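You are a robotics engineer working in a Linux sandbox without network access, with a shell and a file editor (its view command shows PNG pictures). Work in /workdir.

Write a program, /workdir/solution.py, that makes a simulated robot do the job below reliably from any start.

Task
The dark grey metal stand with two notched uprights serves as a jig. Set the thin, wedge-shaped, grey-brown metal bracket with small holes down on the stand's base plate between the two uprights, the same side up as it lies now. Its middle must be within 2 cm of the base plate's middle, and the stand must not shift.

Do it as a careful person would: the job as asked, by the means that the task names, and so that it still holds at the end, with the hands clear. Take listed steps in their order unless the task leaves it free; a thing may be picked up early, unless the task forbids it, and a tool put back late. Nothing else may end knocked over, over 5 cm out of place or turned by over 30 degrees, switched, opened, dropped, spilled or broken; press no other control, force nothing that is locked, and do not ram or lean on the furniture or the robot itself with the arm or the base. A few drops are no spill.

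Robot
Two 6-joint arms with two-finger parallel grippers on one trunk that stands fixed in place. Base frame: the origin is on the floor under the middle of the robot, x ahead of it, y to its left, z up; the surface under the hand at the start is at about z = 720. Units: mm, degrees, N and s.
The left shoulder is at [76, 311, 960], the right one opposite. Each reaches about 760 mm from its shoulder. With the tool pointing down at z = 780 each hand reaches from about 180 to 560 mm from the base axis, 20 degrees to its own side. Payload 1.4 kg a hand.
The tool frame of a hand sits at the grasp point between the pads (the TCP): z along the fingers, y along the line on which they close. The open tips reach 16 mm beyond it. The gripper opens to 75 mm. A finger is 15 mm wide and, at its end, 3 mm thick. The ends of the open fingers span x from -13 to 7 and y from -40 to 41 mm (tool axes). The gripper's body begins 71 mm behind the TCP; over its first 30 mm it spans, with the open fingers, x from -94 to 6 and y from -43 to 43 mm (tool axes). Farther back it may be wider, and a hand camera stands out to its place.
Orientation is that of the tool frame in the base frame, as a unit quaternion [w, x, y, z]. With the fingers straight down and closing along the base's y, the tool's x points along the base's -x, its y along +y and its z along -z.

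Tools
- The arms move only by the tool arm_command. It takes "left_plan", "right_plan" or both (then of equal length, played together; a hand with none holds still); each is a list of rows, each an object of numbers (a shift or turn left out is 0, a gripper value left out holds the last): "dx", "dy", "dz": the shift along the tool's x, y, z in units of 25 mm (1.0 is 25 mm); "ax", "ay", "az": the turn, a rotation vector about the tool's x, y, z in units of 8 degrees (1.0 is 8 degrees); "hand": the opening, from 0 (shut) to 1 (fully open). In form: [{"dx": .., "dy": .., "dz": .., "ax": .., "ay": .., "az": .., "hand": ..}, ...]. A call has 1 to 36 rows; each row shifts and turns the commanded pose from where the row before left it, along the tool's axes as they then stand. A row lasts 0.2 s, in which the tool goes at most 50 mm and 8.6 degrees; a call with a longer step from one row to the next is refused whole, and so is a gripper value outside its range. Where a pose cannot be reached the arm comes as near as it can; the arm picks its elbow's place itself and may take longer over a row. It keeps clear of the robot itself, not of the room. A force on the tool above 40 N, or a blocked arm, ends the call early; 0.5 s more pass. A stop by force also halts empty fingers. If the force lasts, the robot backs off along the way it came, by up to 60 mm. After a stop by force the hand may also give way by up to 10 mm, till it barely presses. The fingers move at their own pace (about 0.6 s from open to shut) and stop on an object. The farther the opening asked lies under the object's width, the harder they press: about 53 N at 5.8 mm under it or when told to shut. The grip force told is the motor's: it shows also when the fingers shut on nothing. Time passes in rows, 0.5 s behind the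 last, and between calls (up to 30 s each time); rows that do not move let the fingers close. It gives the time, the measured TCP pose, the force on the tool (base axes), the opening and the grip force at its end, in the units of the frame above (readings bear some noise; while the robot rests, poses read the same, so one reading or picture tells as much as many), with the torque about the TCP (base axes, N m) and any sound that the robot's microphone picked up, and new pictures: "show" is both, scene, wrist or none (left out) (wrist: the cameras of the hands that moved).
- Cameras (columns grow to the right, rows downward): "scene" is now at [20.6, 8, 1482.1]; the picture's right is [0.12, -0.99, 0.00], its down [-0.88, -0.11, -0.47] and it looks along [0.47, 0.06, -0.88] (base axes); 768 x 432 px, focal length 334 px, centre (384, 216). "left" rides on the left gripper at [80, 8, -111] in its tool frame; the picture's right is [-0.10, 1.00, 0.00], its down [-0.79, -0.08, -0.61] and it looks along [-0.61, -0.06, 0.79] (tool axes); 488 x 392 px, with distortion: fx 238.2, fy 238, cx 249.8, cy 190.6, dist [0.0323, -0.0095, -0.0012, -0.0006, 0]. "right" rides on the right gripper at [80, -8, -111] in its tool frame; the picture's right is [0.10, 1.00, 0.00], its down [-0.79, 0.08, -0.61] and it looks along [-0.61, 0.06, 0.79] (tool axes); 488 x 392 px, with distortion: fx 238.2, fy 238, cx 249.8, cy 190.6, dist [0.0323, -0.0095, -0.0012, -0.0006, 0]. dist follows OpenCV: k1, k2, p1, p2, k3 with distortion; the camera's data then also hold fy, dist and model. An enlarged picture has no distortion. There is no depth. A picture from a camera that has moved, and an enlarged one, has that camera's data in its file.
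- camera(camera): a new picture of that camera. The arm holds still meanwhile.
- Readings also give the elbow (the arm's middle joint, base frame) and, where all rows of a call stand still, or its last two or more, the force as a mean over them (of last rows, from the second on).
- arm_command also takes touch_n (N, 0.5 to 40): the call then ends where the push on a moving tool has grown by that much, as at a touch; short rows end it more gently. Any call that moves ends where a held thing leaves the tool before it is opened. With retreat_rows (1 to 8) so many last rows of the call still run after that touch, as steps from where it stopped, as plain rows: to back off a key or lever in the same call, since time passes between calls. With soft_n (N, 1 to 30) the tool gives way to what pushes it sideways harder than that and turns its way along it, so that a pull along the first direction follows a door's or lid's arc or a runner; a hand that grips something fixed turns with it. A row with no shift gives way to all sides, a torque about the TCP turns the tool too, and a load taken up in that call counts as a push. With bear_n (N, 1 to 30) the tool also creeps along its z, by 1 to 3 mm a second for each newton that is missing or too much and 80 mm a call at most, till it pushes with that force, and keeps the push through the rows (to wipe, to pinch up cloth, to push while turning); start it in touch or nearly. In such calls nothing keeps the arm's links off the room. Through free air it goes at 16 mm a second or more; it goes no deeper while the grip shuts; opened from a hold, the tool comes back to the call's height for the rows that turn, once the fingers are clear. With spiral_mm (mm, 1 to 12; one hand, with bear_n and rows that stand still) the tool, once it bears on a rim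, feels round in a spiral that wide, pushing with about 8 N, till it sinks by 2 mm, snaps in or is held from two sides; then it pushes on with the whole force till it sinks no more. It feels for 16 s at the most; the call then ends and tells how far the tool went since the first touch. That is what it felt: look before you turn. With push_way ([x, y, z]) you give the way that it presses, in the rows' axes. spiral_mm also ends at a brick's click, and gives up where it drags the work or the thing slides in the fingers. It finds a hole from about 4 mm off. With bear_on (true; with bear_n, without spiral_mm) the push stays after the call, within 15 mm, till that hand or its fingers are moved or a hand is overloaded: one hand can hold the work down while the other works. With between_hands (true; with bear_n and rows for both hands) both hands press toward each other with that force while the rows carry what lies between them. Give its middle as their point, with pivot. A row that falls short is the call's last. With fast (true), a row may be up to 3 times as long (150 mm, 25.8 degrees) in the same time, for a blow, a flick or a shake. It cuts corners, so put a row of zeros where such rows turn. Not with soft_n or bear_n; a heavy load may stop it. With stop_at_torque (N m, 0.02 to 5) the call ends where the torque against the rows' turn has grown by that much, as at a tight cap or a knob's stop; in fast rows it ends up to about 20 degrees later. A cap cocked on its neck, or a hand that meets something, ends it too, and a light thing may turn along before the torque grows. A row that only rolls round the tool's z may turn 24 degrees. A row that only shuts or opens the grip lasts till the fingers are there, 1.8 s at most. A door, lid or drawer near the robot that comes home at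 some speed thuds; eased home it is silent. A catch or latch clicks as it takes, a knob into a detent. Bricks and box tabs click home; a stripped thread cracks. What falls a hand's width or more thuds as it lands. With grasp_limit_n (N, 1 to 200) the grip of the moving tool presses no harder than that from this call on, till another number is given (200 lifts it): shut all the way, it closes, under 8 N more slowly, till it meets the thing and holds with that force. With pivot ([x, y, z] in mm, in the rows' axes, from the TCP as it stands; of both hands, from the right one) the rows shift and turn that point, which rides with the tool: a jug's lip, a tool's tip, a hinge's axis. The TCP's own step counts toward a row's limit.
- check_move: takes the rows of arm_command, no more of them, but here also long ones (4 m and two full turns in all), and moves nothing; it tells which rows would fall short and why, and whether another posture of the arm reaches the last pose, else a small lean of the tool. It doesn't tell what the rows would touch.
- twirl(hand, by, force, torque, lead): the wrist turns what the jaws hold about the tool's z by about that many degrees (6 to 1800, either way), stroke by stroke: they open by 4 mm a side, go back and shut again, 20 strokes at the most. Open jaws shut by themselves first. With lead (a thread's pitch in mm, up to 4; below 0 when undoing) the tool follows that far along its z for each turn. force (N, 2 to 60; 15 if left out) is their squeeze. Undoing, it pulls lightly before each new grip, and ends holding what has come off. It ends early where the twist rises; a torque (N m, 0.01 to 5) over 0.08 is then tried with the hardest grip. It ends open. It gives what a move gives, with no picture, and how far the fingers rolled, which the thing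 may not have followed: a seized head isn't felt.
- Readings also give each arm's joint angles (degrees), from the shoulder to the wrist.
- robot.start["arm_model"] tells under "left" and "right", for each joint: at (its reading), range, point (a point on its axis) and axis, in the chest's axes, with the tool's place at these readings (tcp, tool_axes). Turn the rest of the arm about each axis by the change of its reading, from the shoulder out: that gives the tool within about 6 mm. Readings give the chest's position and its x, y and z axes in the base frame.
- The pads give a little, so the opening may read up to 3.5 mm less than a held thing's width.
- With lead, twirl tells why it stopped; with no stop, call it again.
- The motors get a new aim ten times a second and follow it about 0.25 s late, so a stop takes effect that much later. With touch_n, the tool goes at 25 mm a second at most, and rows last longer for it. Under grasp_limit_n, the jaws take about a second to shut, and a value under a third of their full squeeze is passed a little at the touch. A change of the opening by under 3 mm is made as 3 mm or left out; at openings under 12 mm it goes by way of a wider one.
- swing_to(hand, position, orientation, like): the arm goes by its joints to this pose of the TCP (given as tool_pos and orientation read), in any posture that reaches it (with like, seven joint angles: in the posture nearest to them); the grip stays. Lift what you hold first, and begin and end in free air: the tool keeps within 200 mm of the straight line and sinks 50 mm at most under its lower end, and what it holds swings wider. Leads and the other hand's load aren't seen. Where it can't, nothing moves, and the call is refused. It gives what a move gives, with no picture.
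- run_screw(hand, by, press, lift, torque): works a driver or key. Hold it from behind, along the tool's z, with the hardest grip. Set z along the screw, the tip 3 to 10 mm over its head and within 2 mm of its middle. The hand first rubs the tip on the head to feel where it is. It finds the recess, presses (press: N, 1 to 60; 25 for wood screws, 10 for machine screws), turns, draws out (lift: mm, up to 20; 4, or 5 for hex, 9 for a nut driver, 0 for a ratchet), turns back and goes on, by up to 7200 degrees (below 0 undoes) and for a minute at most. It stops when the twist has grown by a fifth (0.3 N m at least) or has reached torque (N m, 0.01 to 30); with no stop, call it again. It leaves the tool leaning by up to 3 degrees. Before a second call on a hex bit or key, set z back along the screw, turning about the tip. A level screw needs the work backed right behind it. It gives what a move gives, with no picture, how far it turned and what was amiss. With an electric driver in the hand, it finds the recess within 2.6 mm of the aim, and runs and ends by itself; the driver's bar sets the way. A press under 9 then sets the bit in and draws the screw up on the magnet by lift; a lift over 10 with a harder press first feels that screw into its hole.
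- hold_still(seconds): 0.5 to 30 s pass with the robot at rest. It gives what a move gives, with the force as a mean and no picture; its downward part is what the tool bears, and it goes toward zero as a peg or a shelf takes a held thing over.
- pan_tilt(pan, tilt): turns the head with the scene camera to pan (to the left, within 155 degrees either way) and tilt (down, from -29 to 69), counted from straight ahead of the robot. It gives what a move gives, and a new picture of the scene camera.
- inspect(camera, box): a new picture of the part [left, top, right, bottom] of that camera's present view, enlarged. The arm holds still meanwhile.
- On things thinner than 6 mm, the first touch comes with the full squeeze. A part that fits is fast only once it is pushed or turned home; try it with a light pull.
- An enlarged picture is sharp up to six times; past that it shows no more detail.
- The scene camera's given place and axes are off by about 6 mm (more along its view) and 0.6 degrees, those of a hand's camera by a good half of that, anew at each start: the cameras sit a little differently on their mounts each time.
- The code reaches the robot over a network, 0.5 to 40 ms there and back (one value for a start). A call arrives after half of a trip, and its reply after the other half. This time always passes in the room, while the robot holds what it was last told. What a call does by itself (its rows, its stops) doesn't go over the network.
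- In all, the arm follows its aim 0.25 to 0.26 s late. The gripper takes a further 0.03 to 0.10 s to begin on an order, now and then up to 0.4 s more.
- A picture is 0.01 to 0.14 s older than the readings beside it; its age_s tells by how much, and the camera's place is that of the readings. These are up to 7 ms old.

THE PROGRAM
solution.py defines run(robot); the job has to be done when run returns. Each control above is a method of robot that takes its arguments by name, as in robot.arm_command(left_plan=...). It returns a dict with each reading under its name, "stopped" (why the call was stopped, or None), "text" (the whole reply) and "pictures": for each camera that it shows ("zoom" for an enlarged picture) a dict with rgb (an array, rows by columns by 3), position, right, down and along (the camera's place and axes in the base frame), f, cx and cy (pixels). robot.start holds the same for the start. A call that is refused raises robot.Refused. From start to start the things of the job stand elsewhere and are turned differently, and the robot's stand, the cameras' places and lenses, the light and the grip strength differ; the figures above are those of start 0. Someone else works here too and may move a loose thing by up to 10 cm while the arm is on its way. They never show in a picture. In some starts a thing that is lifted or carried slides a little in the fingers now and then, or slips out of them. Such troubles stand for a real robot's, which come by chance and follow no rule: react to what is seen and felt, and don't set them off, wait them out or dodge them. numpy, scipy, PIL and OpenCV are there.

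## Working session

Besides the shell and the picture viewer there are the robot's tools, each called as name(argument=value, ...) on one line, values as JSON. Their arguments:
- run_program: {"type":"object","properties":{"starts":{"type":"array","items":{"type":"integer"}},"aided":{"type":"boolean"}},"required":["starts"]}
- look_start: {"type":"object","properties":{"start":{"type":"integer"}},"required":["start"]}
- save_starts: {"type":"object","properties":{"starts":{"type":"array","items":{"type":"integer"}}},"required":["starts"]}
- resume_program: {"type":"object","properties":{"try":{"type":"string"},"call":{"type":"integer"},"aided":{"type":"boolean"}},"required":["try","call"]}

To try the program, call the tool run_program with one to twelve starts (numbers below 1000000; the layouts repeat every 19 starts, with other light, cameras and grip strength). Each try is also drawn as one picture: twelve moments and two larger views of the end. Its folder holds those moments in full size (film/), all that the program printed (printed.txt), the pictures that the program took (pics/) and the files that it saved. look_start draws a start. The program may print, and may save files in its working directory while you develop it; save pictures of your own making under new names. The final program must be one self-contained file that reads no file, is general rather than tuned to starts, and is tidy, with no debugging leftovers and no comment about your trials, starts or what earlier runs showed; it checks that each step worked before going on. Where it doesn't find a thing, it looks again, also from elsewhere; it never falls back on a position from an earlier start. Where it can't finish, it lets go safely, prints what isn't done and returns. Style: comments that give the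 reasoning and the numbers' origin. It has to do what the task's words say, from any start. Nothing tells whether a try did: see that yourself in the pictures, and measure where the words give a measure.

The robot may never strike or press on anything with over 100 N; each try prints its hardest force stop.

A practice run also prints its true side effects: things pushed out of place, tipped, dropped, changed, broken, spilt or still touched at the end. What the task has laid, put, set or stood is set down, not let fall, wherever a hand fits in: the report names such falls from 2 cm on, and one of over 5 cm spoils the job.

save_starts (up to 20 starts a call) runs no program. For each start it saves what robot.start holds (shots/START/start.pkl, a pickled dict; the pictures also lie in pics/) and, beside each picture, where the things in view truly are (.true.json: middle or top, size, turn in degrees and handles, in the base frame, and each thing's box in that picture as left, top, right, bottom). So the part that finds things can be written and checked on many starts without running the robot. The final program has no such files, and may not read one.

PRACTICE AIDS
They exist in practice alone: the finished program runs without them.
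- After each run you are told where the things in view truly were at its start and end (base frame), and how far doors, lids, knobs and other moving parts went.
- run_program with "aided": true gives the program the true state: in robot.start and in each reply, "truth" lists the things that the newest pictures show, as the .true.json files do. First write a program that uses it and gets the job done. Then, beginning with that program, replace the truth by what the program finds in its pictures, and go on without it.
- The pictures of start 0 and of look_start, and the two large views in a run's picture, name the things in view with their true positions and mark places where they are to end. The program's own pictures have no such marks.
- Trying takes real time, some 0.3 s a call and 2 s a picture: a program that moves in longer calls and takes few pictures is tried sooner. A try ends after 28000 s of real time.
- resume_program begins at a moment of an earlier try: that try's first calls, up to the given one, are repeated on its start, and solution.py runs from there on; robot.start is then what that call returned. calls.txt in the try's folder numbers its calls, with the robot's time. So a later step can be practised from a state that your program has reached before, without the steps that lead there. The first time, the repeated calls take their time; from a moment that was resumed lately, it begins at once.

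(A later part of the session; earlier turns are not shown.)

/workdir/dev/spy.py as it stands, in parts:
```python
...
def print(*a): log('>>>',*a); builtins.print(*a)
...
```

run_program(starts=[764676,987585,232013,117387,556269,377974,176746,113097,670957,863656,790204,52340])

```text
start 764676: the program ran to its end; ended at 58 s after 59 calls; force stops 0; side effects: none; picture: runs/035_start764676/film.png
truly, at the start (base frame, mm): bent shield plate middle [595.0, 120.0, 722.0], turned -135.0 degrees; soldering iron rest middle [347.0, -156.0, 753.0], turned -45.0 degrees; solder sucker plunger middle [482.0, -331.0, 730.0], slid to -0.0 (shut 0.0, open 36.0); blue solder sucker middle [560.0, -253.0, 730.0], turned -135.0 degrees; red meter probe middle [422.0, -413.0, 727.0], turned -135.0 degrees; black meter probe middle [450.0, -441.0, 727.0], turned -135.0 degrees; small flux brush middle [655.0, -132.0, 724.0], turned -133.0 degrees
truly, at the end (base frame, mm): bent shield plate middle [349.0, -155.0, 730.0], turned -132.0 degrees; soldering iron rest middle [347.0, -156.0, 753.0], turned -45.0 degrees; red meter probe middle [422.0, -413.0, 727.0], turned -135.0 degrees; black meter probe middle [450.0, -441.0, 727.0], turned -135.0 degrees; solder sucker plunger middle [482.0, -331.0, 730.0], slid to -0.0 (shut 0.0, open 36.0); red test lead middle [473.0, -507.0, 725.0]; blue solder sucker middle [560.0, -253.0, 730.0], turned -135.0 degrees; black test lead middle [509.0, -525.0, 724.0]; multimeter dial middle [643.0, -402.0, 757.0], turned to 0.0 degrees (shut 0.0, open 180.0)
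truly, parts that move: solder sucker plunger slides from 0 (shut) to 36 (open) mm: -0 at the start, -0 to -0 on the way, -0 at the end; multimeter dial turns from 0 (shut) to 180 (open) degrees: 0 at the start, 0 to 0 on the way, 0 at the end; solder sucker release button slides from 0 (shut) to 3 (open) mm: -0 at the start, -0 to -0 on the way, -0 at the end; red strip switch turns from -12 (shut) to 12 (open) degrees: -12 at the start, -12 to -12 on the way, -12 at the end
Done: the bracket lies on the base plate, 6 mm from its middle.

start 987585: the program ran to its end; ended at 74 s after 79 calls; force stops 0; side effects: none; picture: runs/035_start987585/film.png
truly, at the start (base frame, mm): bent shield plate middle [596.0, 111.0, 722.0], turned -135.0 degrees; soldering iron rest middle [598.0, -93.0, 753.0], turned -45.0 degrees; solder sucker plunger middle [589.0, -295.0, 730.0], slid to -0.0 (shut 0.0, open 36.0); red meter probe middle [528.0, -377.0, 727.0], turned -135.0 degrees; blue solder sucker middle [666.0, -218.0, 730.0], turned -135.0 degrees; black meter probe middle [556.0, -406.0, 727.0], turned -135.0 degrees
truly, at the end (base frame, mm): bent shield plate middle [596.0, -97.0, 730.0], turned -133.0 degrees; soldering iron rest middle [598.0, -93.0, 753.0], turned -45.0 degrees; red meter probe middle [528.0, -377.0, 727.0], turned -135.0 degrees; black meter probe middle [556.0, -406.0, 727.0], turned -135.0 degrees; solder sucker plunger middle [589.0, -295.0, 730.0], slid to -0.0 (shut 0.0, open 36.0); red test lead middle [580.0, -472.0, 725.0]
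truly, parts that move: solder sucker plunger slides from 0 (shut) to 36 (open) mm: -0 at the start, -0 to -0 on the way, -0 at the end; solder sucker release button slides from 0 (shut) to 3 (open) mm: -0 at the start, -0 to -0 on the way, -0 at the end; multimeter dial turns from 0 (shut) to 180 (open) degrees: 0 at the start, 0 to 0 on the way, 0 at the end
Looking again: the bracket lies 17 mm from where it was thought to be.
Looking again: the bracket lies 17 mm from where it was thought to be.
Done: the bracket lies on the base plate, 3 mm from its middle.

start 232013: the program ran to its end; ended at 35 s after 39 calls; force stops 0; side effects: none; picture: runs/035_start232013/film.png
truly, at the start (base frame, mm): bent shield plate middle [490.0, -5.0, 722.0], turned -135.0 degrees; soldering iron rest middle [321.0, -154.0, 753.0], turned -45.0 degrees; solder sucker release button middle [483.0, -259.0, 743.0], slid to -0.0 (shut 0.0, open 3.0); solder sucker plunger middle [447.0, -295.0, 730.0], slid to -0.0 (shut 0.0, open 36.0); blue solder sucker middle [524.0, -218.0, 730.0], turned -135.0 degrees; red meter probe middle [387.0, -378.0, 727.0], turned -135.0 degrees; black meter probe middle [415.0, -406.0, 727.0], turned -135.0 degrees; block battery middle [608.0, -240.0, 744.0], turned -125.0 degrees; small flux brush middle [619.0, -97.0, 724.0], turned -133.0 degrees; red test lead middle [438.0, -472.0, 725.0]; flux tin lid middle [658.0, -134.0, 739.0], turned -135.0 degrees; tin of flux paste middle [658.0, -134.0, 730.0], turned -135.0 degrees; teal multimeter middle [615.0, -375.0, 741.0], turned -135.0 degrees; black test lead middle [474.0, -489.0, 724.0]; reel of solder wire middle [705.0, -264.0, 737.0], turned -135.0 degrees
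truly, at the end (base frame, mm): bent shield plate middle [321.0, -155.0, 730.0], turned -135.0 degrees; soldering iron rest middle [321.0, -154.0, 753.0], turned -45.0 degrees; red meter probe middle [387.0, -378.0, 727.0], turned -135.0 degrees; black meter probe middle [415.0, -406.0, 727.0], turned -135.0 degrees; solder sucker plunger middle [447.0, -295.0, 730.0], slid to -0.0 (shut 0.0, open 36.0); red test lead middle [438.0, -472.0, 725.0]; black test lead middle [474.0, -489.0, 724.0]; blue solder sucker middle [524.0, -218.0, 730.0], turned -135.0 degrees; multimeter dial middle [607.0, -367.0, 757.0], turned to 0.0 degrees (shut 0.0, open 180.0); teal multimeter middle [615.0, -375.0, 741.0], turned -135.0 degrees; block battery middle [608.0, -240.0, 744.0], turned -125.0 degrees
truly, parts that move: solder sucker release button slides from 0 (shut) to 3 (open) mm: -0 at the start, -0 to -0 on the way, -0 at the end; solder sucker plunger slides from 0 (shut) to 36 (open) mm: -0 at the start, -0 to -0 on the way, -0 at the end; multimeter dial turns from 0 (shut) to 180 (open) degrees: 0 at the start, 0 to 0 on the way, 0 at the end; red strip switch turns from -12 (shut) to 12 (open) degrees: -12 at the start, -12 to -12 on the way, -12 at the end
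Done: the bracket lies on the base plate, 3 mm from its middle.

start 117387: the program ran to its end; ended at 46 s after 48 calls; force stops 0; side effects: none; picture: runs/035_start117387/film.png
truly, at the start (base frame, mm): bent shield plate middle [513.0, 88.0, 722.0], turned -135.0 degrees; soldering iron rest middle [477.0, -125.0, 753.0], turned -45.0 degrees; solder sucker release button middle [554.0, -259.0, 743.0], slid to -0.0 (shut 0.0, open 3.0); red meter probe middle [457.0, -378.0, 727.0], turned -135.0 degrees; blue solder sucker middle [595.0, -218.0, 730.0], turned -135.0 degrees; black meter probe middle [485.0, -406.0, 727.0], turned -135.0 degrees; red test lead middle [509.0, -472.0, 725.0]; block battery middle [679.0, -240.0, 744.0], turned -125.0 degrees; small flux brush middle [690.0, -97.0, 724.0], turned -133.0 degrees; black test lead middle [545.0, -489.0, 724.0]; flux tin lid middle [728.0, -134.0, 739.0], turned -135.0 degrees; teal multimeter middle [686.0, -375.0, 741.0], turned -135.0 degrees; tin of flux paste middle [728.0, -134.0, 730.0], turned -135.0 degrees
truly, at the end (base frame, mm): bent shield plate middle [480.0, -127.0, 730.0], turned -135.0 degrees; soldering iron rest middle [477.0, -125.0, 753.0], turned -45.0 degrees; red meter probe middle [457.0, -378.0, 727.0], turned -135.0 degrees; black meter probe middle [485.0, -406.0, 727.0], turned -135.0 degrees; solder sucker plunger middle [518.0, -295.0, 730.0], slid to -0.0 (shut 0.0, open 36.0); red test lead middle [509.0, -472.0, 725.0]; solder sucker release button middle [554.0, -259.0, 743.0], slid to -0.0 (shut 0.0, open 3.0); black test lead middle [545.0, -489.0, 724.0]; blue solder sucker middle [595.0, -218.0, 730.0], turned -135.0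 degrees
truly, parts that move: solder sucker release button slides from 0 (shut) to 3 (open) mm: -0 at the start, -0 to -0 on the way, -0 at the end; solder sucker plunger slides from 0 (shut) to 36 (open) mm: -0 at the start, -0 to -0 on the way, -0 at the end; multimeter dial turns from 0 (shut) to 180 (open) degrees: 0 at the start, 0 to 0 on the way, 0 at the end
Looking again: the bracket lies 23 mm from where it was thought to be.
Done: the bracket lies on the base plate, 5 mm from its middle.

start 556269: the program ran to its end; ended at 36 s after 39 calls; force stops 0; side effects: none; picture: runs/035_start556269/film.png
truly, at the start (base frame, mm): bent shield plate middle [523.0, 100.0, 722.0], turned -135.0 degrees; soldering iron rest middle [473.0, -196.0, 753.0], turned -45.0 degrees; solder sucker plunger middle [518.0, -295.0, 730.0], slid to -0.0 (shut 0.0, open 36.0); red meter probe middle [457.0, -378.0, 727.0], turned -135.0 degrees; blue solder sucker middle [595.0, -218.0, 730.0], turned -135.0 degrees; black meter probe middle [485.0, -406.0, 727.0], turned -135.0 degrees
truly, at the end (base frame, mm): bent shield plate middle [475.0, -199.0, 730.0], turned -135.0 degrees; soldering iron rest middle [473.0, -196.0, 753.0], turned -45.0 degrees; red meter probe middle [457.0, -378.0, 727.0], turned -135.0 degrees; black meter probe middle [485.0, -406.0, 727.0], turned -135.0 degrees; solder sucker plunger middle [518.0, -295.0, 730.0], slid to -0.0 (shut 0.0, open 36.0); red test lead middle [509.0, -472.0, 725.0]; solder sucker release button middle [554.0, -259.0, 743.0], slid to -0.0 (shut 0.0, open 3.0); black test lead middle [545.0, -489.0, 724.0]; blue solder sucker middle [595.0, -218.0, 730.0], turned -135.0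 degrees
truly, parts that move: solder sucker plunger slides from 0 (shut) to 36 (open) mm: -0 at the start, -0 to -0 on the way, -0 at the end; solder sucker release button slides from 0 (shut) to 3 (open) mm: -0 at the start, -0 to -0 on the way, -0 at the end; multimeter dial turns from 0 (shut) to 180 (open) degrees: 0 at the start, 0 to 0 on the way, 0 at the end
Done: the bracket lies on the base plate, 5 mm from its middle.

start 377974: the program ran to its end; ended at 36 s after 39 calls; force stops 0; side effects: none; picture: runs/035_start377974/film.png
truly, at the start (base frame, mm): bent shield plate middle [536.0, -48.0, 722.0], turned -135.0 degrees; soldering iron rest middle [281.0, -127.0, 753.0], turned -45.0 degrees; solder sucker plunger middle [447.0, -295.0, 730.0], slid to -0.0 (shut 0.0, open 36.0); red meter probe middle [387.0, -378.0, 727.0], turned -135.0 degrees; solder sucker release button middle [483.0, -259.0, 743.0], slid to -0.0 (shut 0.0, open 3.0); black meter probe middle [415.0, -406.0, 727.0], turned -135.0 degrees; blue solder sucker middle [524.0, -218.0, 730.0], turned -135.0 degrees; red test lead middle [438.0, -472.0, 725.0]; small flux brush middle [619.0, -97.0, 724.0], turned -133.0 degrees; block battery middle [608.0, -240.0, 744.0], turned -125.0 degrees; black test lead middle [474.0, -489.0, 724.0]; multimeter dial middle [607.0, -367.0, 757.0], turned to 0.0 degrees (shut 0.0, open 180.0); flux tin lid middle [658.0, -134.0, 739.0], turned -135.0 degrees; teal multimeter middle [615.0, -375.0, 741.0], turned -135.0 degrees; tin of flux paste middle [658.0, -134.0, 730.0], turned -135.0 degrees
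truly, at the end (base frame, mm): bent shield plate middle [281.0, -128.0, 730.0], turned -137.0 degrees; soldering iron rest middle [281.0, -127.0, 753.0], turned -45.0 degrees; red meter probe middle [387.0, -378.0, 727.0], turned -135.0 degrees; black meter probe middle [415.0, -406.0, 727.0], turned -135.0 degrees; solder sucker plunger middle [447.0, -295.0, 730.0], slid to -0.0 (shut 0.0, open 36.0); solder sucker release button middle [483.0, -259.0, 743.0], slid to -0.0 (shut 0.0, open 3.0); red test lead middle [438.0, -472.0, 725.0]; black test lead middle [474.0, -489.0, 724.0]; blue solder sucker middle [524.0, -218.0, 730.0], turned -135.0 degrees; multimeter dial middle [607.0, -367.0, 757.0], turned to 0.0 degrees (shut 0.0, open 180.0); teal multimeter middle [615.0, -375.0, 741.0], turned -135.0 degrees; block battery middle [608.0, -240.0, 744.0], turned -125.0 degrees
truly, parts that move: solder sucker plunger slides from 0 (shut) to 36 (open) mm: -0 at the start, -0 to -0 on the way, -0 at the end; solder sucker release button slides from 0 (shut) to 3 (open) mm: -0 at the start, -0 to -0 on the way, -0 at the end; multimeter dial turns from 0 (shut) to 180 (open) degrees: 0 at the start, 0 to 0 on the way, 0 at the end
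Done: the bracket lies on the base plate, 2 mm from its middle.

start 176746: the program ran to its end; ended at 36 s after 43 calls; force stops 0; side effects: none; picture: runs/035_start176746/film.png
truly, at the start (base frame, mm): bent shield plate middle [518.0, -48.0, 722.0], turned -135.0 degrees; soldering iron rest middle [373.0, -23.0, 753.0], turned -45.0 degrees; solder sucker plunger middle [482.0, -260.0, 730.0], slid to -0.0 (shut 0.0, open 36.0); solder sucker release button middle [518.0, -224.0, 743.0], slid to -0.0 (shut 0.0, open 3.0); red meter probe middle [422.0, -342.0, 727.0], turned -135.0 degrees; black meter probe middle [450.0, -370.0, 727.0], turned -135.0 degrees; blue solder sucker middle [560.0, -183.0, 730.0], turned -135.0 degrees; red test lead middle [473.0, -437.0, 725.0]; block battery middle [643.0, -205.0, 744.0], turned -125.0 degrees; black test lead middle [509.0, -454.0, 724.0]; multimeter dial middle [643.0, -332.0, 757.0], turned to 0.0 degrees (shut 0.0, open 180.0); teal multimeter middle [651.0, -339.0, 741.0], turned -135.0 degrees; small flux brush middle [655.0, -61.0, 724.0], turned -133.0 degrees; flux tin lid middle [693.0, -99.0, 739.0], turned -135.0 degrees; tin of flux paste middle [693.0, -99.0, 730.0], turned -135.0 degrees; reel of solder wire middle [741.0, -229.0, 737.0], turned -135.0 degrees
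truly, at the end (base frame, mm): bent shield plate middle [374.0, -24.0, 730.0], turned -135.0 degrees; soldering iron rest middle [373.0, -23.0, 753.0], turned -45.0 degrees; red meter probe middle [422.0, -342.0, 727.0], turned -135.0 degrees; black meter probe middle [450.0, -370.0, 727.0], turned -135.0 degrees; solder sucker plunger middle [482.0, -260.0, 730.0], slid to -0.0 (shut 0.0, open 36.0); red test lead middle [473.0, -437.0, 725.0]; solder sucker release button middle [518.0, -224.0, 743.0], slid to -0.0 (shut 0.0, open 3.0); black test lead middle [509.0, -454.0, 724.0]; blue solder sucker middle [560.0, -183.0, 730.0], turned -135.0 degrees; multimeter dial middle [643.0, -332.0, 757.0], turned to 0.0 degrees (shut 0.0, open 180.0)
truly, parts that move: solder sucker plunger slides from 0 (shut) to 36 (open) mm: -0 at the start, -0 to -0 on the way, -0 at the end; solder sucker release button slides from 0 (shut) to 3 (open) mm: -0 at the start, -0 to -0 on the way, -0 at the end; multimeter dial turns from 0 (shut) to 180 (open) degrees: 0 at the start, 0 to 0 on the way, 0 at the end
Done: the bracket lies on the base plate, 3 mm from its middle.

start 113097: the program ran to its end; ended at 65 s after 69 calls; force stops 0; side effects: none; picture: runs/035_start113097/film.png
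truly, at the start (base frame, mm): bent shield plate middle [571.0, 49.0, 722.0], turned -135.0 degrees; soldering iron rest middle [373.0, -226.0, 753.0], turned -45.0 degrees; solder sucker plunger middle [482.0, -331.0, 730.0], slid to -0.0 (shut 0.0, open 36.0); red meter probe middle [422.0, -413.0, 727.0], turned -135.0 degrees; blue solder sucker middle [560.0, -253.0, 730.0], turned -135.0 degrees; black meter probe middle [450.0, -441.0, 727.0], turned -135.0 degrees
truly, at the end (base frame, mm): bent shield plate middle [374.0, -227.0, 730.0], turned -132.0 degrees; soldering iron rest middle [373.0, -226.0, 753.0], turned -45.0 degrees; red meter probe middle [422.0, -413.0, 727.0], turned -135.0 degrees; black meter probe middle [450.0, -441.0, 727.0], turned -135.0 degrees; solder sucker plunger middle [482.0, -331.0, 730.0], slid to -0.0 (shut 0.0, open 36.0); red test lead middle [473.0, -507.0, 725.0]; blue solder sucker middle [560.0, -253.0, 730.0], turned -135.0 degrees; black test lead middle [509.0, -525.0, 724.0]; multimeter dial middle [643.0, -402.0, 757.0], turned to 0.0 degrees (shut 0.0, open 180.0)
truly, parts that move: solder sucker plunger slides from 0 (shut) to 36 (open) mm: -0 at the start, -0 to -0 on the way, -0 at the end; multimeter dial turns from 0 (shut) to 180 (open) degrees: 0 at the start, 0 to 0 on the way, 0 at the end; solder sucker release button slides from 0 (shut) to 3 (open) mm: -0 at the start, -0 to -0 on the way, -0 at the end; red strip switch turns from -12 (shut) to 12 (open) degrees: -12 at the start, -12 to -12 on the way, -12 at the end
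Looking again: the bracket is not in the fingers.
Done: the bracket lies on the base plate, 4 mm from its middle.

start 670957: the program ran to its end; ended at 36 s after 41 calls; force stops 0; side effects: none; picture: runs/035_start670957/film.png
truly, at the start (base frame, mm): bent shield plate middle [602.0, -110.0, 722.0], turned -135.0 degrees; soldering iron rest middle [495.0, -85.0, 753.0], turned -45.0 degrees; solder sucker plunger middle [553.0, -331.0, 730.0], slid to -0.0 (shut 0.0, open 36.0); red meter probe middle [493.0, -413.0, 727.0], turned -135.0 degrees; black meter probe middle [521.0, -441.0, 727.0], turned -135.0 degrees; blue solder sucker middle [630.0, -253.0, 730.0], turned -135.0 degrees; red test lead middle [544.0, -507.0, 725.0]; block battery middle [714.0, -276.0, 744.0], turned -125.0 degrees; black test lead middle [580.0, -525.0, 724.0]; multimeter dial middle [713.0, -402.0, 757.0], turned to 0.0 degrees (shut 0.0, open 180.0)
truly, at the end (base frame, mm): bent shield plate middle [492.0, -87.0, 730.0], turned -133.0 degrees; soldering iron rest middle [495.0, -85.0, 753.0], turned -45.0 degrees; red meter probe middle [493.0, -413.0, 727.0], turned -135.0 degrees; black meter probe middle [521.0, -441.0, 727.0], turned -135.0 degrees; solder sucker plunger middle [553.0, -331.0, 730.0], slid to -0.0 (shut 0.0, open 36.0); red test lead middle [544.0, -507.0, 725.0]; blue solder sucker middle [630.0, -253.0, 730.0], turned -135.0 degrees
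truly, parts that move: solder sucker plunger slides from 0 (shut) to 36 (open) mm: -0 at the start, -0 to -0 on the way, -0 at the end; multimeter dial turns from 0 (shut) to 180 (open) degrees: 0 at the start, 0 to 0 on the way, 0 at the end; solder sucker release button slides from 0 (shut) to 3 (open) mm: -0 at the start, -0 to -0 on the way, -0 at the end
Done: the bracket lies on the base plate, 1 mm from its middle.

start 863656: the program ran to its end; ended at 56 s after 58 calls; force stops 0; side effects: none; picture: runs/035_start863656/film.png
truly, at the start (base frame, mm): bent shield plate middle [589.0, 105.0, 722.0], turned -135.0 degrees; soldering iron rest middle [503.0, -258.0, 753.0], turned -45.0 degrees; solder sucker plunger middle [518.0, -366.0, 730.0], slid to -0.0 (shut 0.0, open 36.0); blue solder sucker middle [595.0, -289.0, 730.0], turned -135.0 degrees; red meter probe middle [457.0, -448.0, 727.0], turned -135.0 degrees
truly, at the end (base frame, mm): bent shield plate middle [508.0, -256.0, 730.0], turned -133.0 degrees; soldering iron rest middle [503.0, -258.0, 753.0], turned -45.0 degrees; red meter probe middle [457.0, -448.0, 727.0], turned -135.0 degrees; solder sucker plunger middle [518.0, -366.0, 730.0], slid to -0.0 (shut 0.0, open 36.0); black meter probe middle [485.0, -476.0, 727.0], turned -135.0 degrees; solder sucker release button middle [554.0, -330.0, 743.0], slid to -0.0 (shut 0.0, open 3.0); red test lead middle [509.0, -543.0, 725.0]; blue solder sucker middle [595.0, -289.0, 730.0], turned -135.0 degrees; black test lead middle [545.0, -560.0, 724.0]
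truly, parts that move: solder sucker plunger slides from 0 (shut) to 36 (open) mm: -0 at the start, -0 to -0 on the way, -0 at the end; solder sucker release button slides from 0 (shut) to 3 (open) mm: -0 at the start, -0 to -0 on the way, -0 at the end; red strip switch turns from -12 (shut) to 12 (open) degrees: -12 at the start, -12 to -12 on the way, -12 at the end; multimeter dial turns from 0 (shut) to 180 (open) degrees: 0 at the start, 0 to 0 on the way, 0 at the end
Done: the bracket lies on the base plate, 8 mm from its middle.

start 790204: the program ran to its end; ended at 35 s after 39 calls; force stops 0; side effects: none; picture: runs/035_start790204/film.png
truly, at the start (base frame, mm): bent shield plate middle [465.0, -30.0, 722.0], turned -135.0 degrees; soldering iron rest middle [381.0, -170.0, 753.0], turned -45.0 degrees; solder sucker plunger middle [482.0, -331.0, 730.0], slid to -0.0 (shut 0.0, open 36.0); blue solder sucker middle [560.0, -253.0, 730.0], turned -135.0 degrees; red meter probe middle [422.0, -413.0, 727.0], turned -135.0 degrees; black meter probe middle [450.0, -441.0, 727.0], turned -135.0 degrees; block battery middle [643.0, -276.0, 744.0], turned -125.0 degrees; small flux brush middle [655.0, -132.0, 724.0], turned -133.0 degrees; red test lead middle [473.0, -507.0, 725.0]; flux tin lid middle [693.0, -170.0, 739.0], turned -135.0 degrees; tin of flux paste middle [693.0, -170.0, 730.0], turned -135.0 degrees; black test lead middle [509.0, -525.0, 724.0]; teal multimeter middle [651.0, -410.0, 741.0], turned -135.0 degrees
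truly, at the end (base frame, mm): bent shield plate middle [378.0, -171.0, 730.0], turned -133.0 degrees; soldering iron rest middle [381.0, -170.0, 753.0], turned -45.0 degrees; red meter probe middle [422.0, -413.0, 727.0], turned -135.0 degrees; black meter probe middle [450.0, -441.0, 727.0], turned -135.0 degrees; solder sucker plunger middle [482.0, -331.0, 730.0], slid to -0.0 (shut 0.0, open 36.0); red test lead middle [473.0, -507.0, 725.0]; blue solder sucker middle [560.0, -253.0, 730.0], turned -135.0 degrees; black test lead middle [509.0, -525.0, 724.0]; multimeter dial middle [643.0, -402.0, 757.0], turned to 0.0 degrees (shut 0.0, open 180.0)
truly, parts that move: solder sucker plunger slides from 0 (shut) to 36 (open) mm: -0 at the start, -0 to -0 on the way, -0 at the end; multimeter dial turns from 0 (shut) to 180 (open) degrees: 0 at the start, 0 to 0 on the way, 0 at the end; solder sucker release button slides from 0 (shut) to 3 (open) mm: -0 at the start, -0 to -0 on the way, -0 at the end
Done: the bracket lies on the base plate, 2 mm from its middle.

start 52340: the program ran to its end; ended at 35 s after 41 calls; force stops 0; side effects: none; picture: runs/035_start52340/film.png
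truly, at the start (base frame, mm): bent shield plate middle [503.0, 66.0, 722.0], turned -135.0 degrees; soldering iron rest middle [464.0, -119.0, 753.0], turned -45.0 degrees; red meter probe middle [493.0, -342.0, 727.0], turned -135.0 degrees; solder sucker plunger middle [553.0, -260.0, 730.0], slid to -0.0 (shut 0.0, open 36.0); black meter probe middle [521.0, -370.0, 727.0], turned -135.0 degrees; blue solder sucker middle [630.0, -183.0, 730.0], turned -135.0 degrees; red test lead middle [544.0, -437.0, 725.0]; black test lead middle [580.0, -454.0, 724.0]; block battery middle [714.0, -205.0, 744.0], turned -125.0 degrees; multimeter dial middle [713.0, -332.0, 757.0], turned to 0.0 degrees (shut 0.0, open 180.0); teal multimeter middle [721.0, -339.0, 741.0], turned -135.0 degrees
truly, at the end (base frame, mm): bent shield plate middle [466.0, -121.0, 730.0], turned -135.0 degrees; soldering iron rest middle [464.0, -119.0, 753.0], turned -45.0 degrees; red meter probe middle [493.0, -342.0, 727.0], turned -135.0 degrees; black meter probe middle [521.0, -370.0, 727.0], turned -135.0 degrees; solder sucker plunger middle [553.0, -260.0, 730.0], slid to -0.0 (shut 0.0, open 36.0); red test lead middle [544.0, -437.0, 725.0]; black test lead middle [580.0, -454.0, 724.0]
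truly, parts that move: solder sucker plunger slides from 0 (shut) to 36 (open) mm: -0 at the start, -0 to -0 on the way, -0 at the end; multimeter dial turns from 0 (shut) to 180 (open) degrees: 0 at the start, 0 to 0 on the way, 0 at the end; solder sucker release button slides from 0 (shut) to 3 (open) mm: -0 at the start, -0 to -0 on the way, -0 at the end
Done: the bracket lies on the base plate, 5 mm from its middle.
```

View /workdir/runs/035_start113097/film.png

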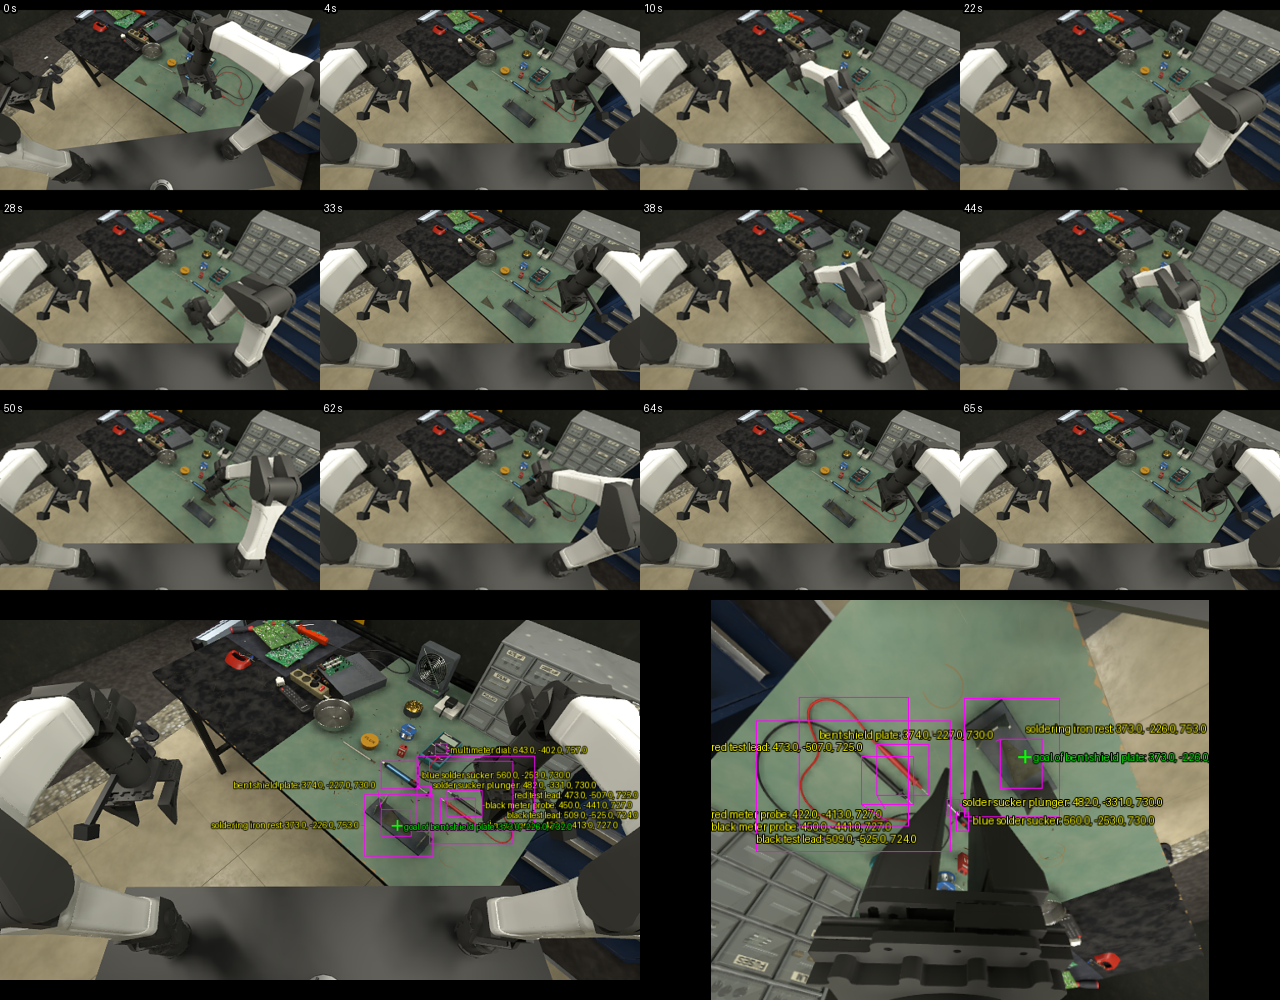

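```bash
cd /workdir && ls runs/035_start113097/pics | grep png | tr '\n' ' '; cat runs/035_start113097/calls.txt | tr '\n' ';'; python - <<'E'
from PIL import Image, ImageDraw
import glob,os
fs=[f for f in sorted(glob.glob('runs/035_start113097/pics/*.png')) if ('right' in f or 'left' in f) and not os.path.basename(f).startswith('000')]
n=len(fs);c=4;r=(n+c-1)//c
o=Image.new('RGB',(488*c,392*r))
for i,f in enumerate(fs):
    im=Image.open(f).convert('RGB');ImageDraw.Draw(im).text((5,5),os.path.basename(f),fill=(255,255,0));o.paste(im,(488*(i%c),392*(i//c)))
o.save('/tmp/hand113097.png');print(o.size)
E
```

```text
000_left.png 000_right.png 000_scene.png 003_scene.png 004_zoom.png 005_zoom.png 006_zoom.png 009_right.png 010_zoom.png 014_right.png 017_right.png 021_right.png 023_zoom.png 024_right.png 037_scene.png 038_zoom.png 039_zoom.png 040_zoom.png 043_right.png 044_zoom.png 048_right.png 052_right.png 056_right.png 059_zoom.png 060_right.png 063_right.png 075_scene.png 076_zoom.png 077_zoom.png 078_zoom.png 1 1.1 s arm_command;2 2.7 s arm_command;3 3.8 s pan_tilt;4 3.8 s inspect;5 4.1 s inspect;6 4.4 s inspect;7 7.4 s arm_command;8 8.5 s arm_command;9 8.6 s camera;10 8.6 s inspect;11 10.1 s arm_command;12 11.0 s arm_command;13 11.0 s camera;14 12.2 s arm_command;15 13.0 s arm_command;16 13.0 s camera;17 14.6 s arm_command;18 16.1 s arm_command;19 16.1 s camera;20 20.1 s arm_command;21 20.1 s inspect;22 20.2 s camera;23 22.0 s arm_command;24 22.7 s arm_command;25 23.5 s arm_command;26 24.2 s arm_command;27 24.9 s arm_command;28 25.6 s arm_command;29 26.4 s arm_command;30 27.9 s arm_command;31 30.0 s arm_command;32 31.8 s arm_command;33 32.8 s pan_tilt;34 32.9 s inspect;35 33.1 s inspect;36 33.4 s inspect;37 35.9 s arm_command;38 37.0 s arm_command;39 37.0 s camera;40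 37.1 s inspect;41 38.5 s arm_command;42 39.4 s arm_command;43 39.4 s camera;44 40.7 s arm_command;45 41.5 s arm_command;46 42.2 s arm_command;47 42.2 s camera;48 43.8 s arm_command;49 45.5 s arm_command;50 45.5 s camera;51 49.7 s arm_command;52 49.7 s inspect;53 49.8 s camera;54 50.6 s arm_command;55 52.5 s arm_command;56 52.5 s camera;57 54.4 s arm_command;58 55.1 s arm_command;59 55.9 s arm_command;60 56.6 s arm_command;61 57.3 s arm_command;62 58.0 s arm_command;63 59.5 s arm_command;64 61.7 s arm_command;65 63.2 s arm_command;66 64.2 s pan_tilt;67 64.2 s inspect;68 64.5 s inspect;69 64.8 s inspect;(1952, 1176)
```

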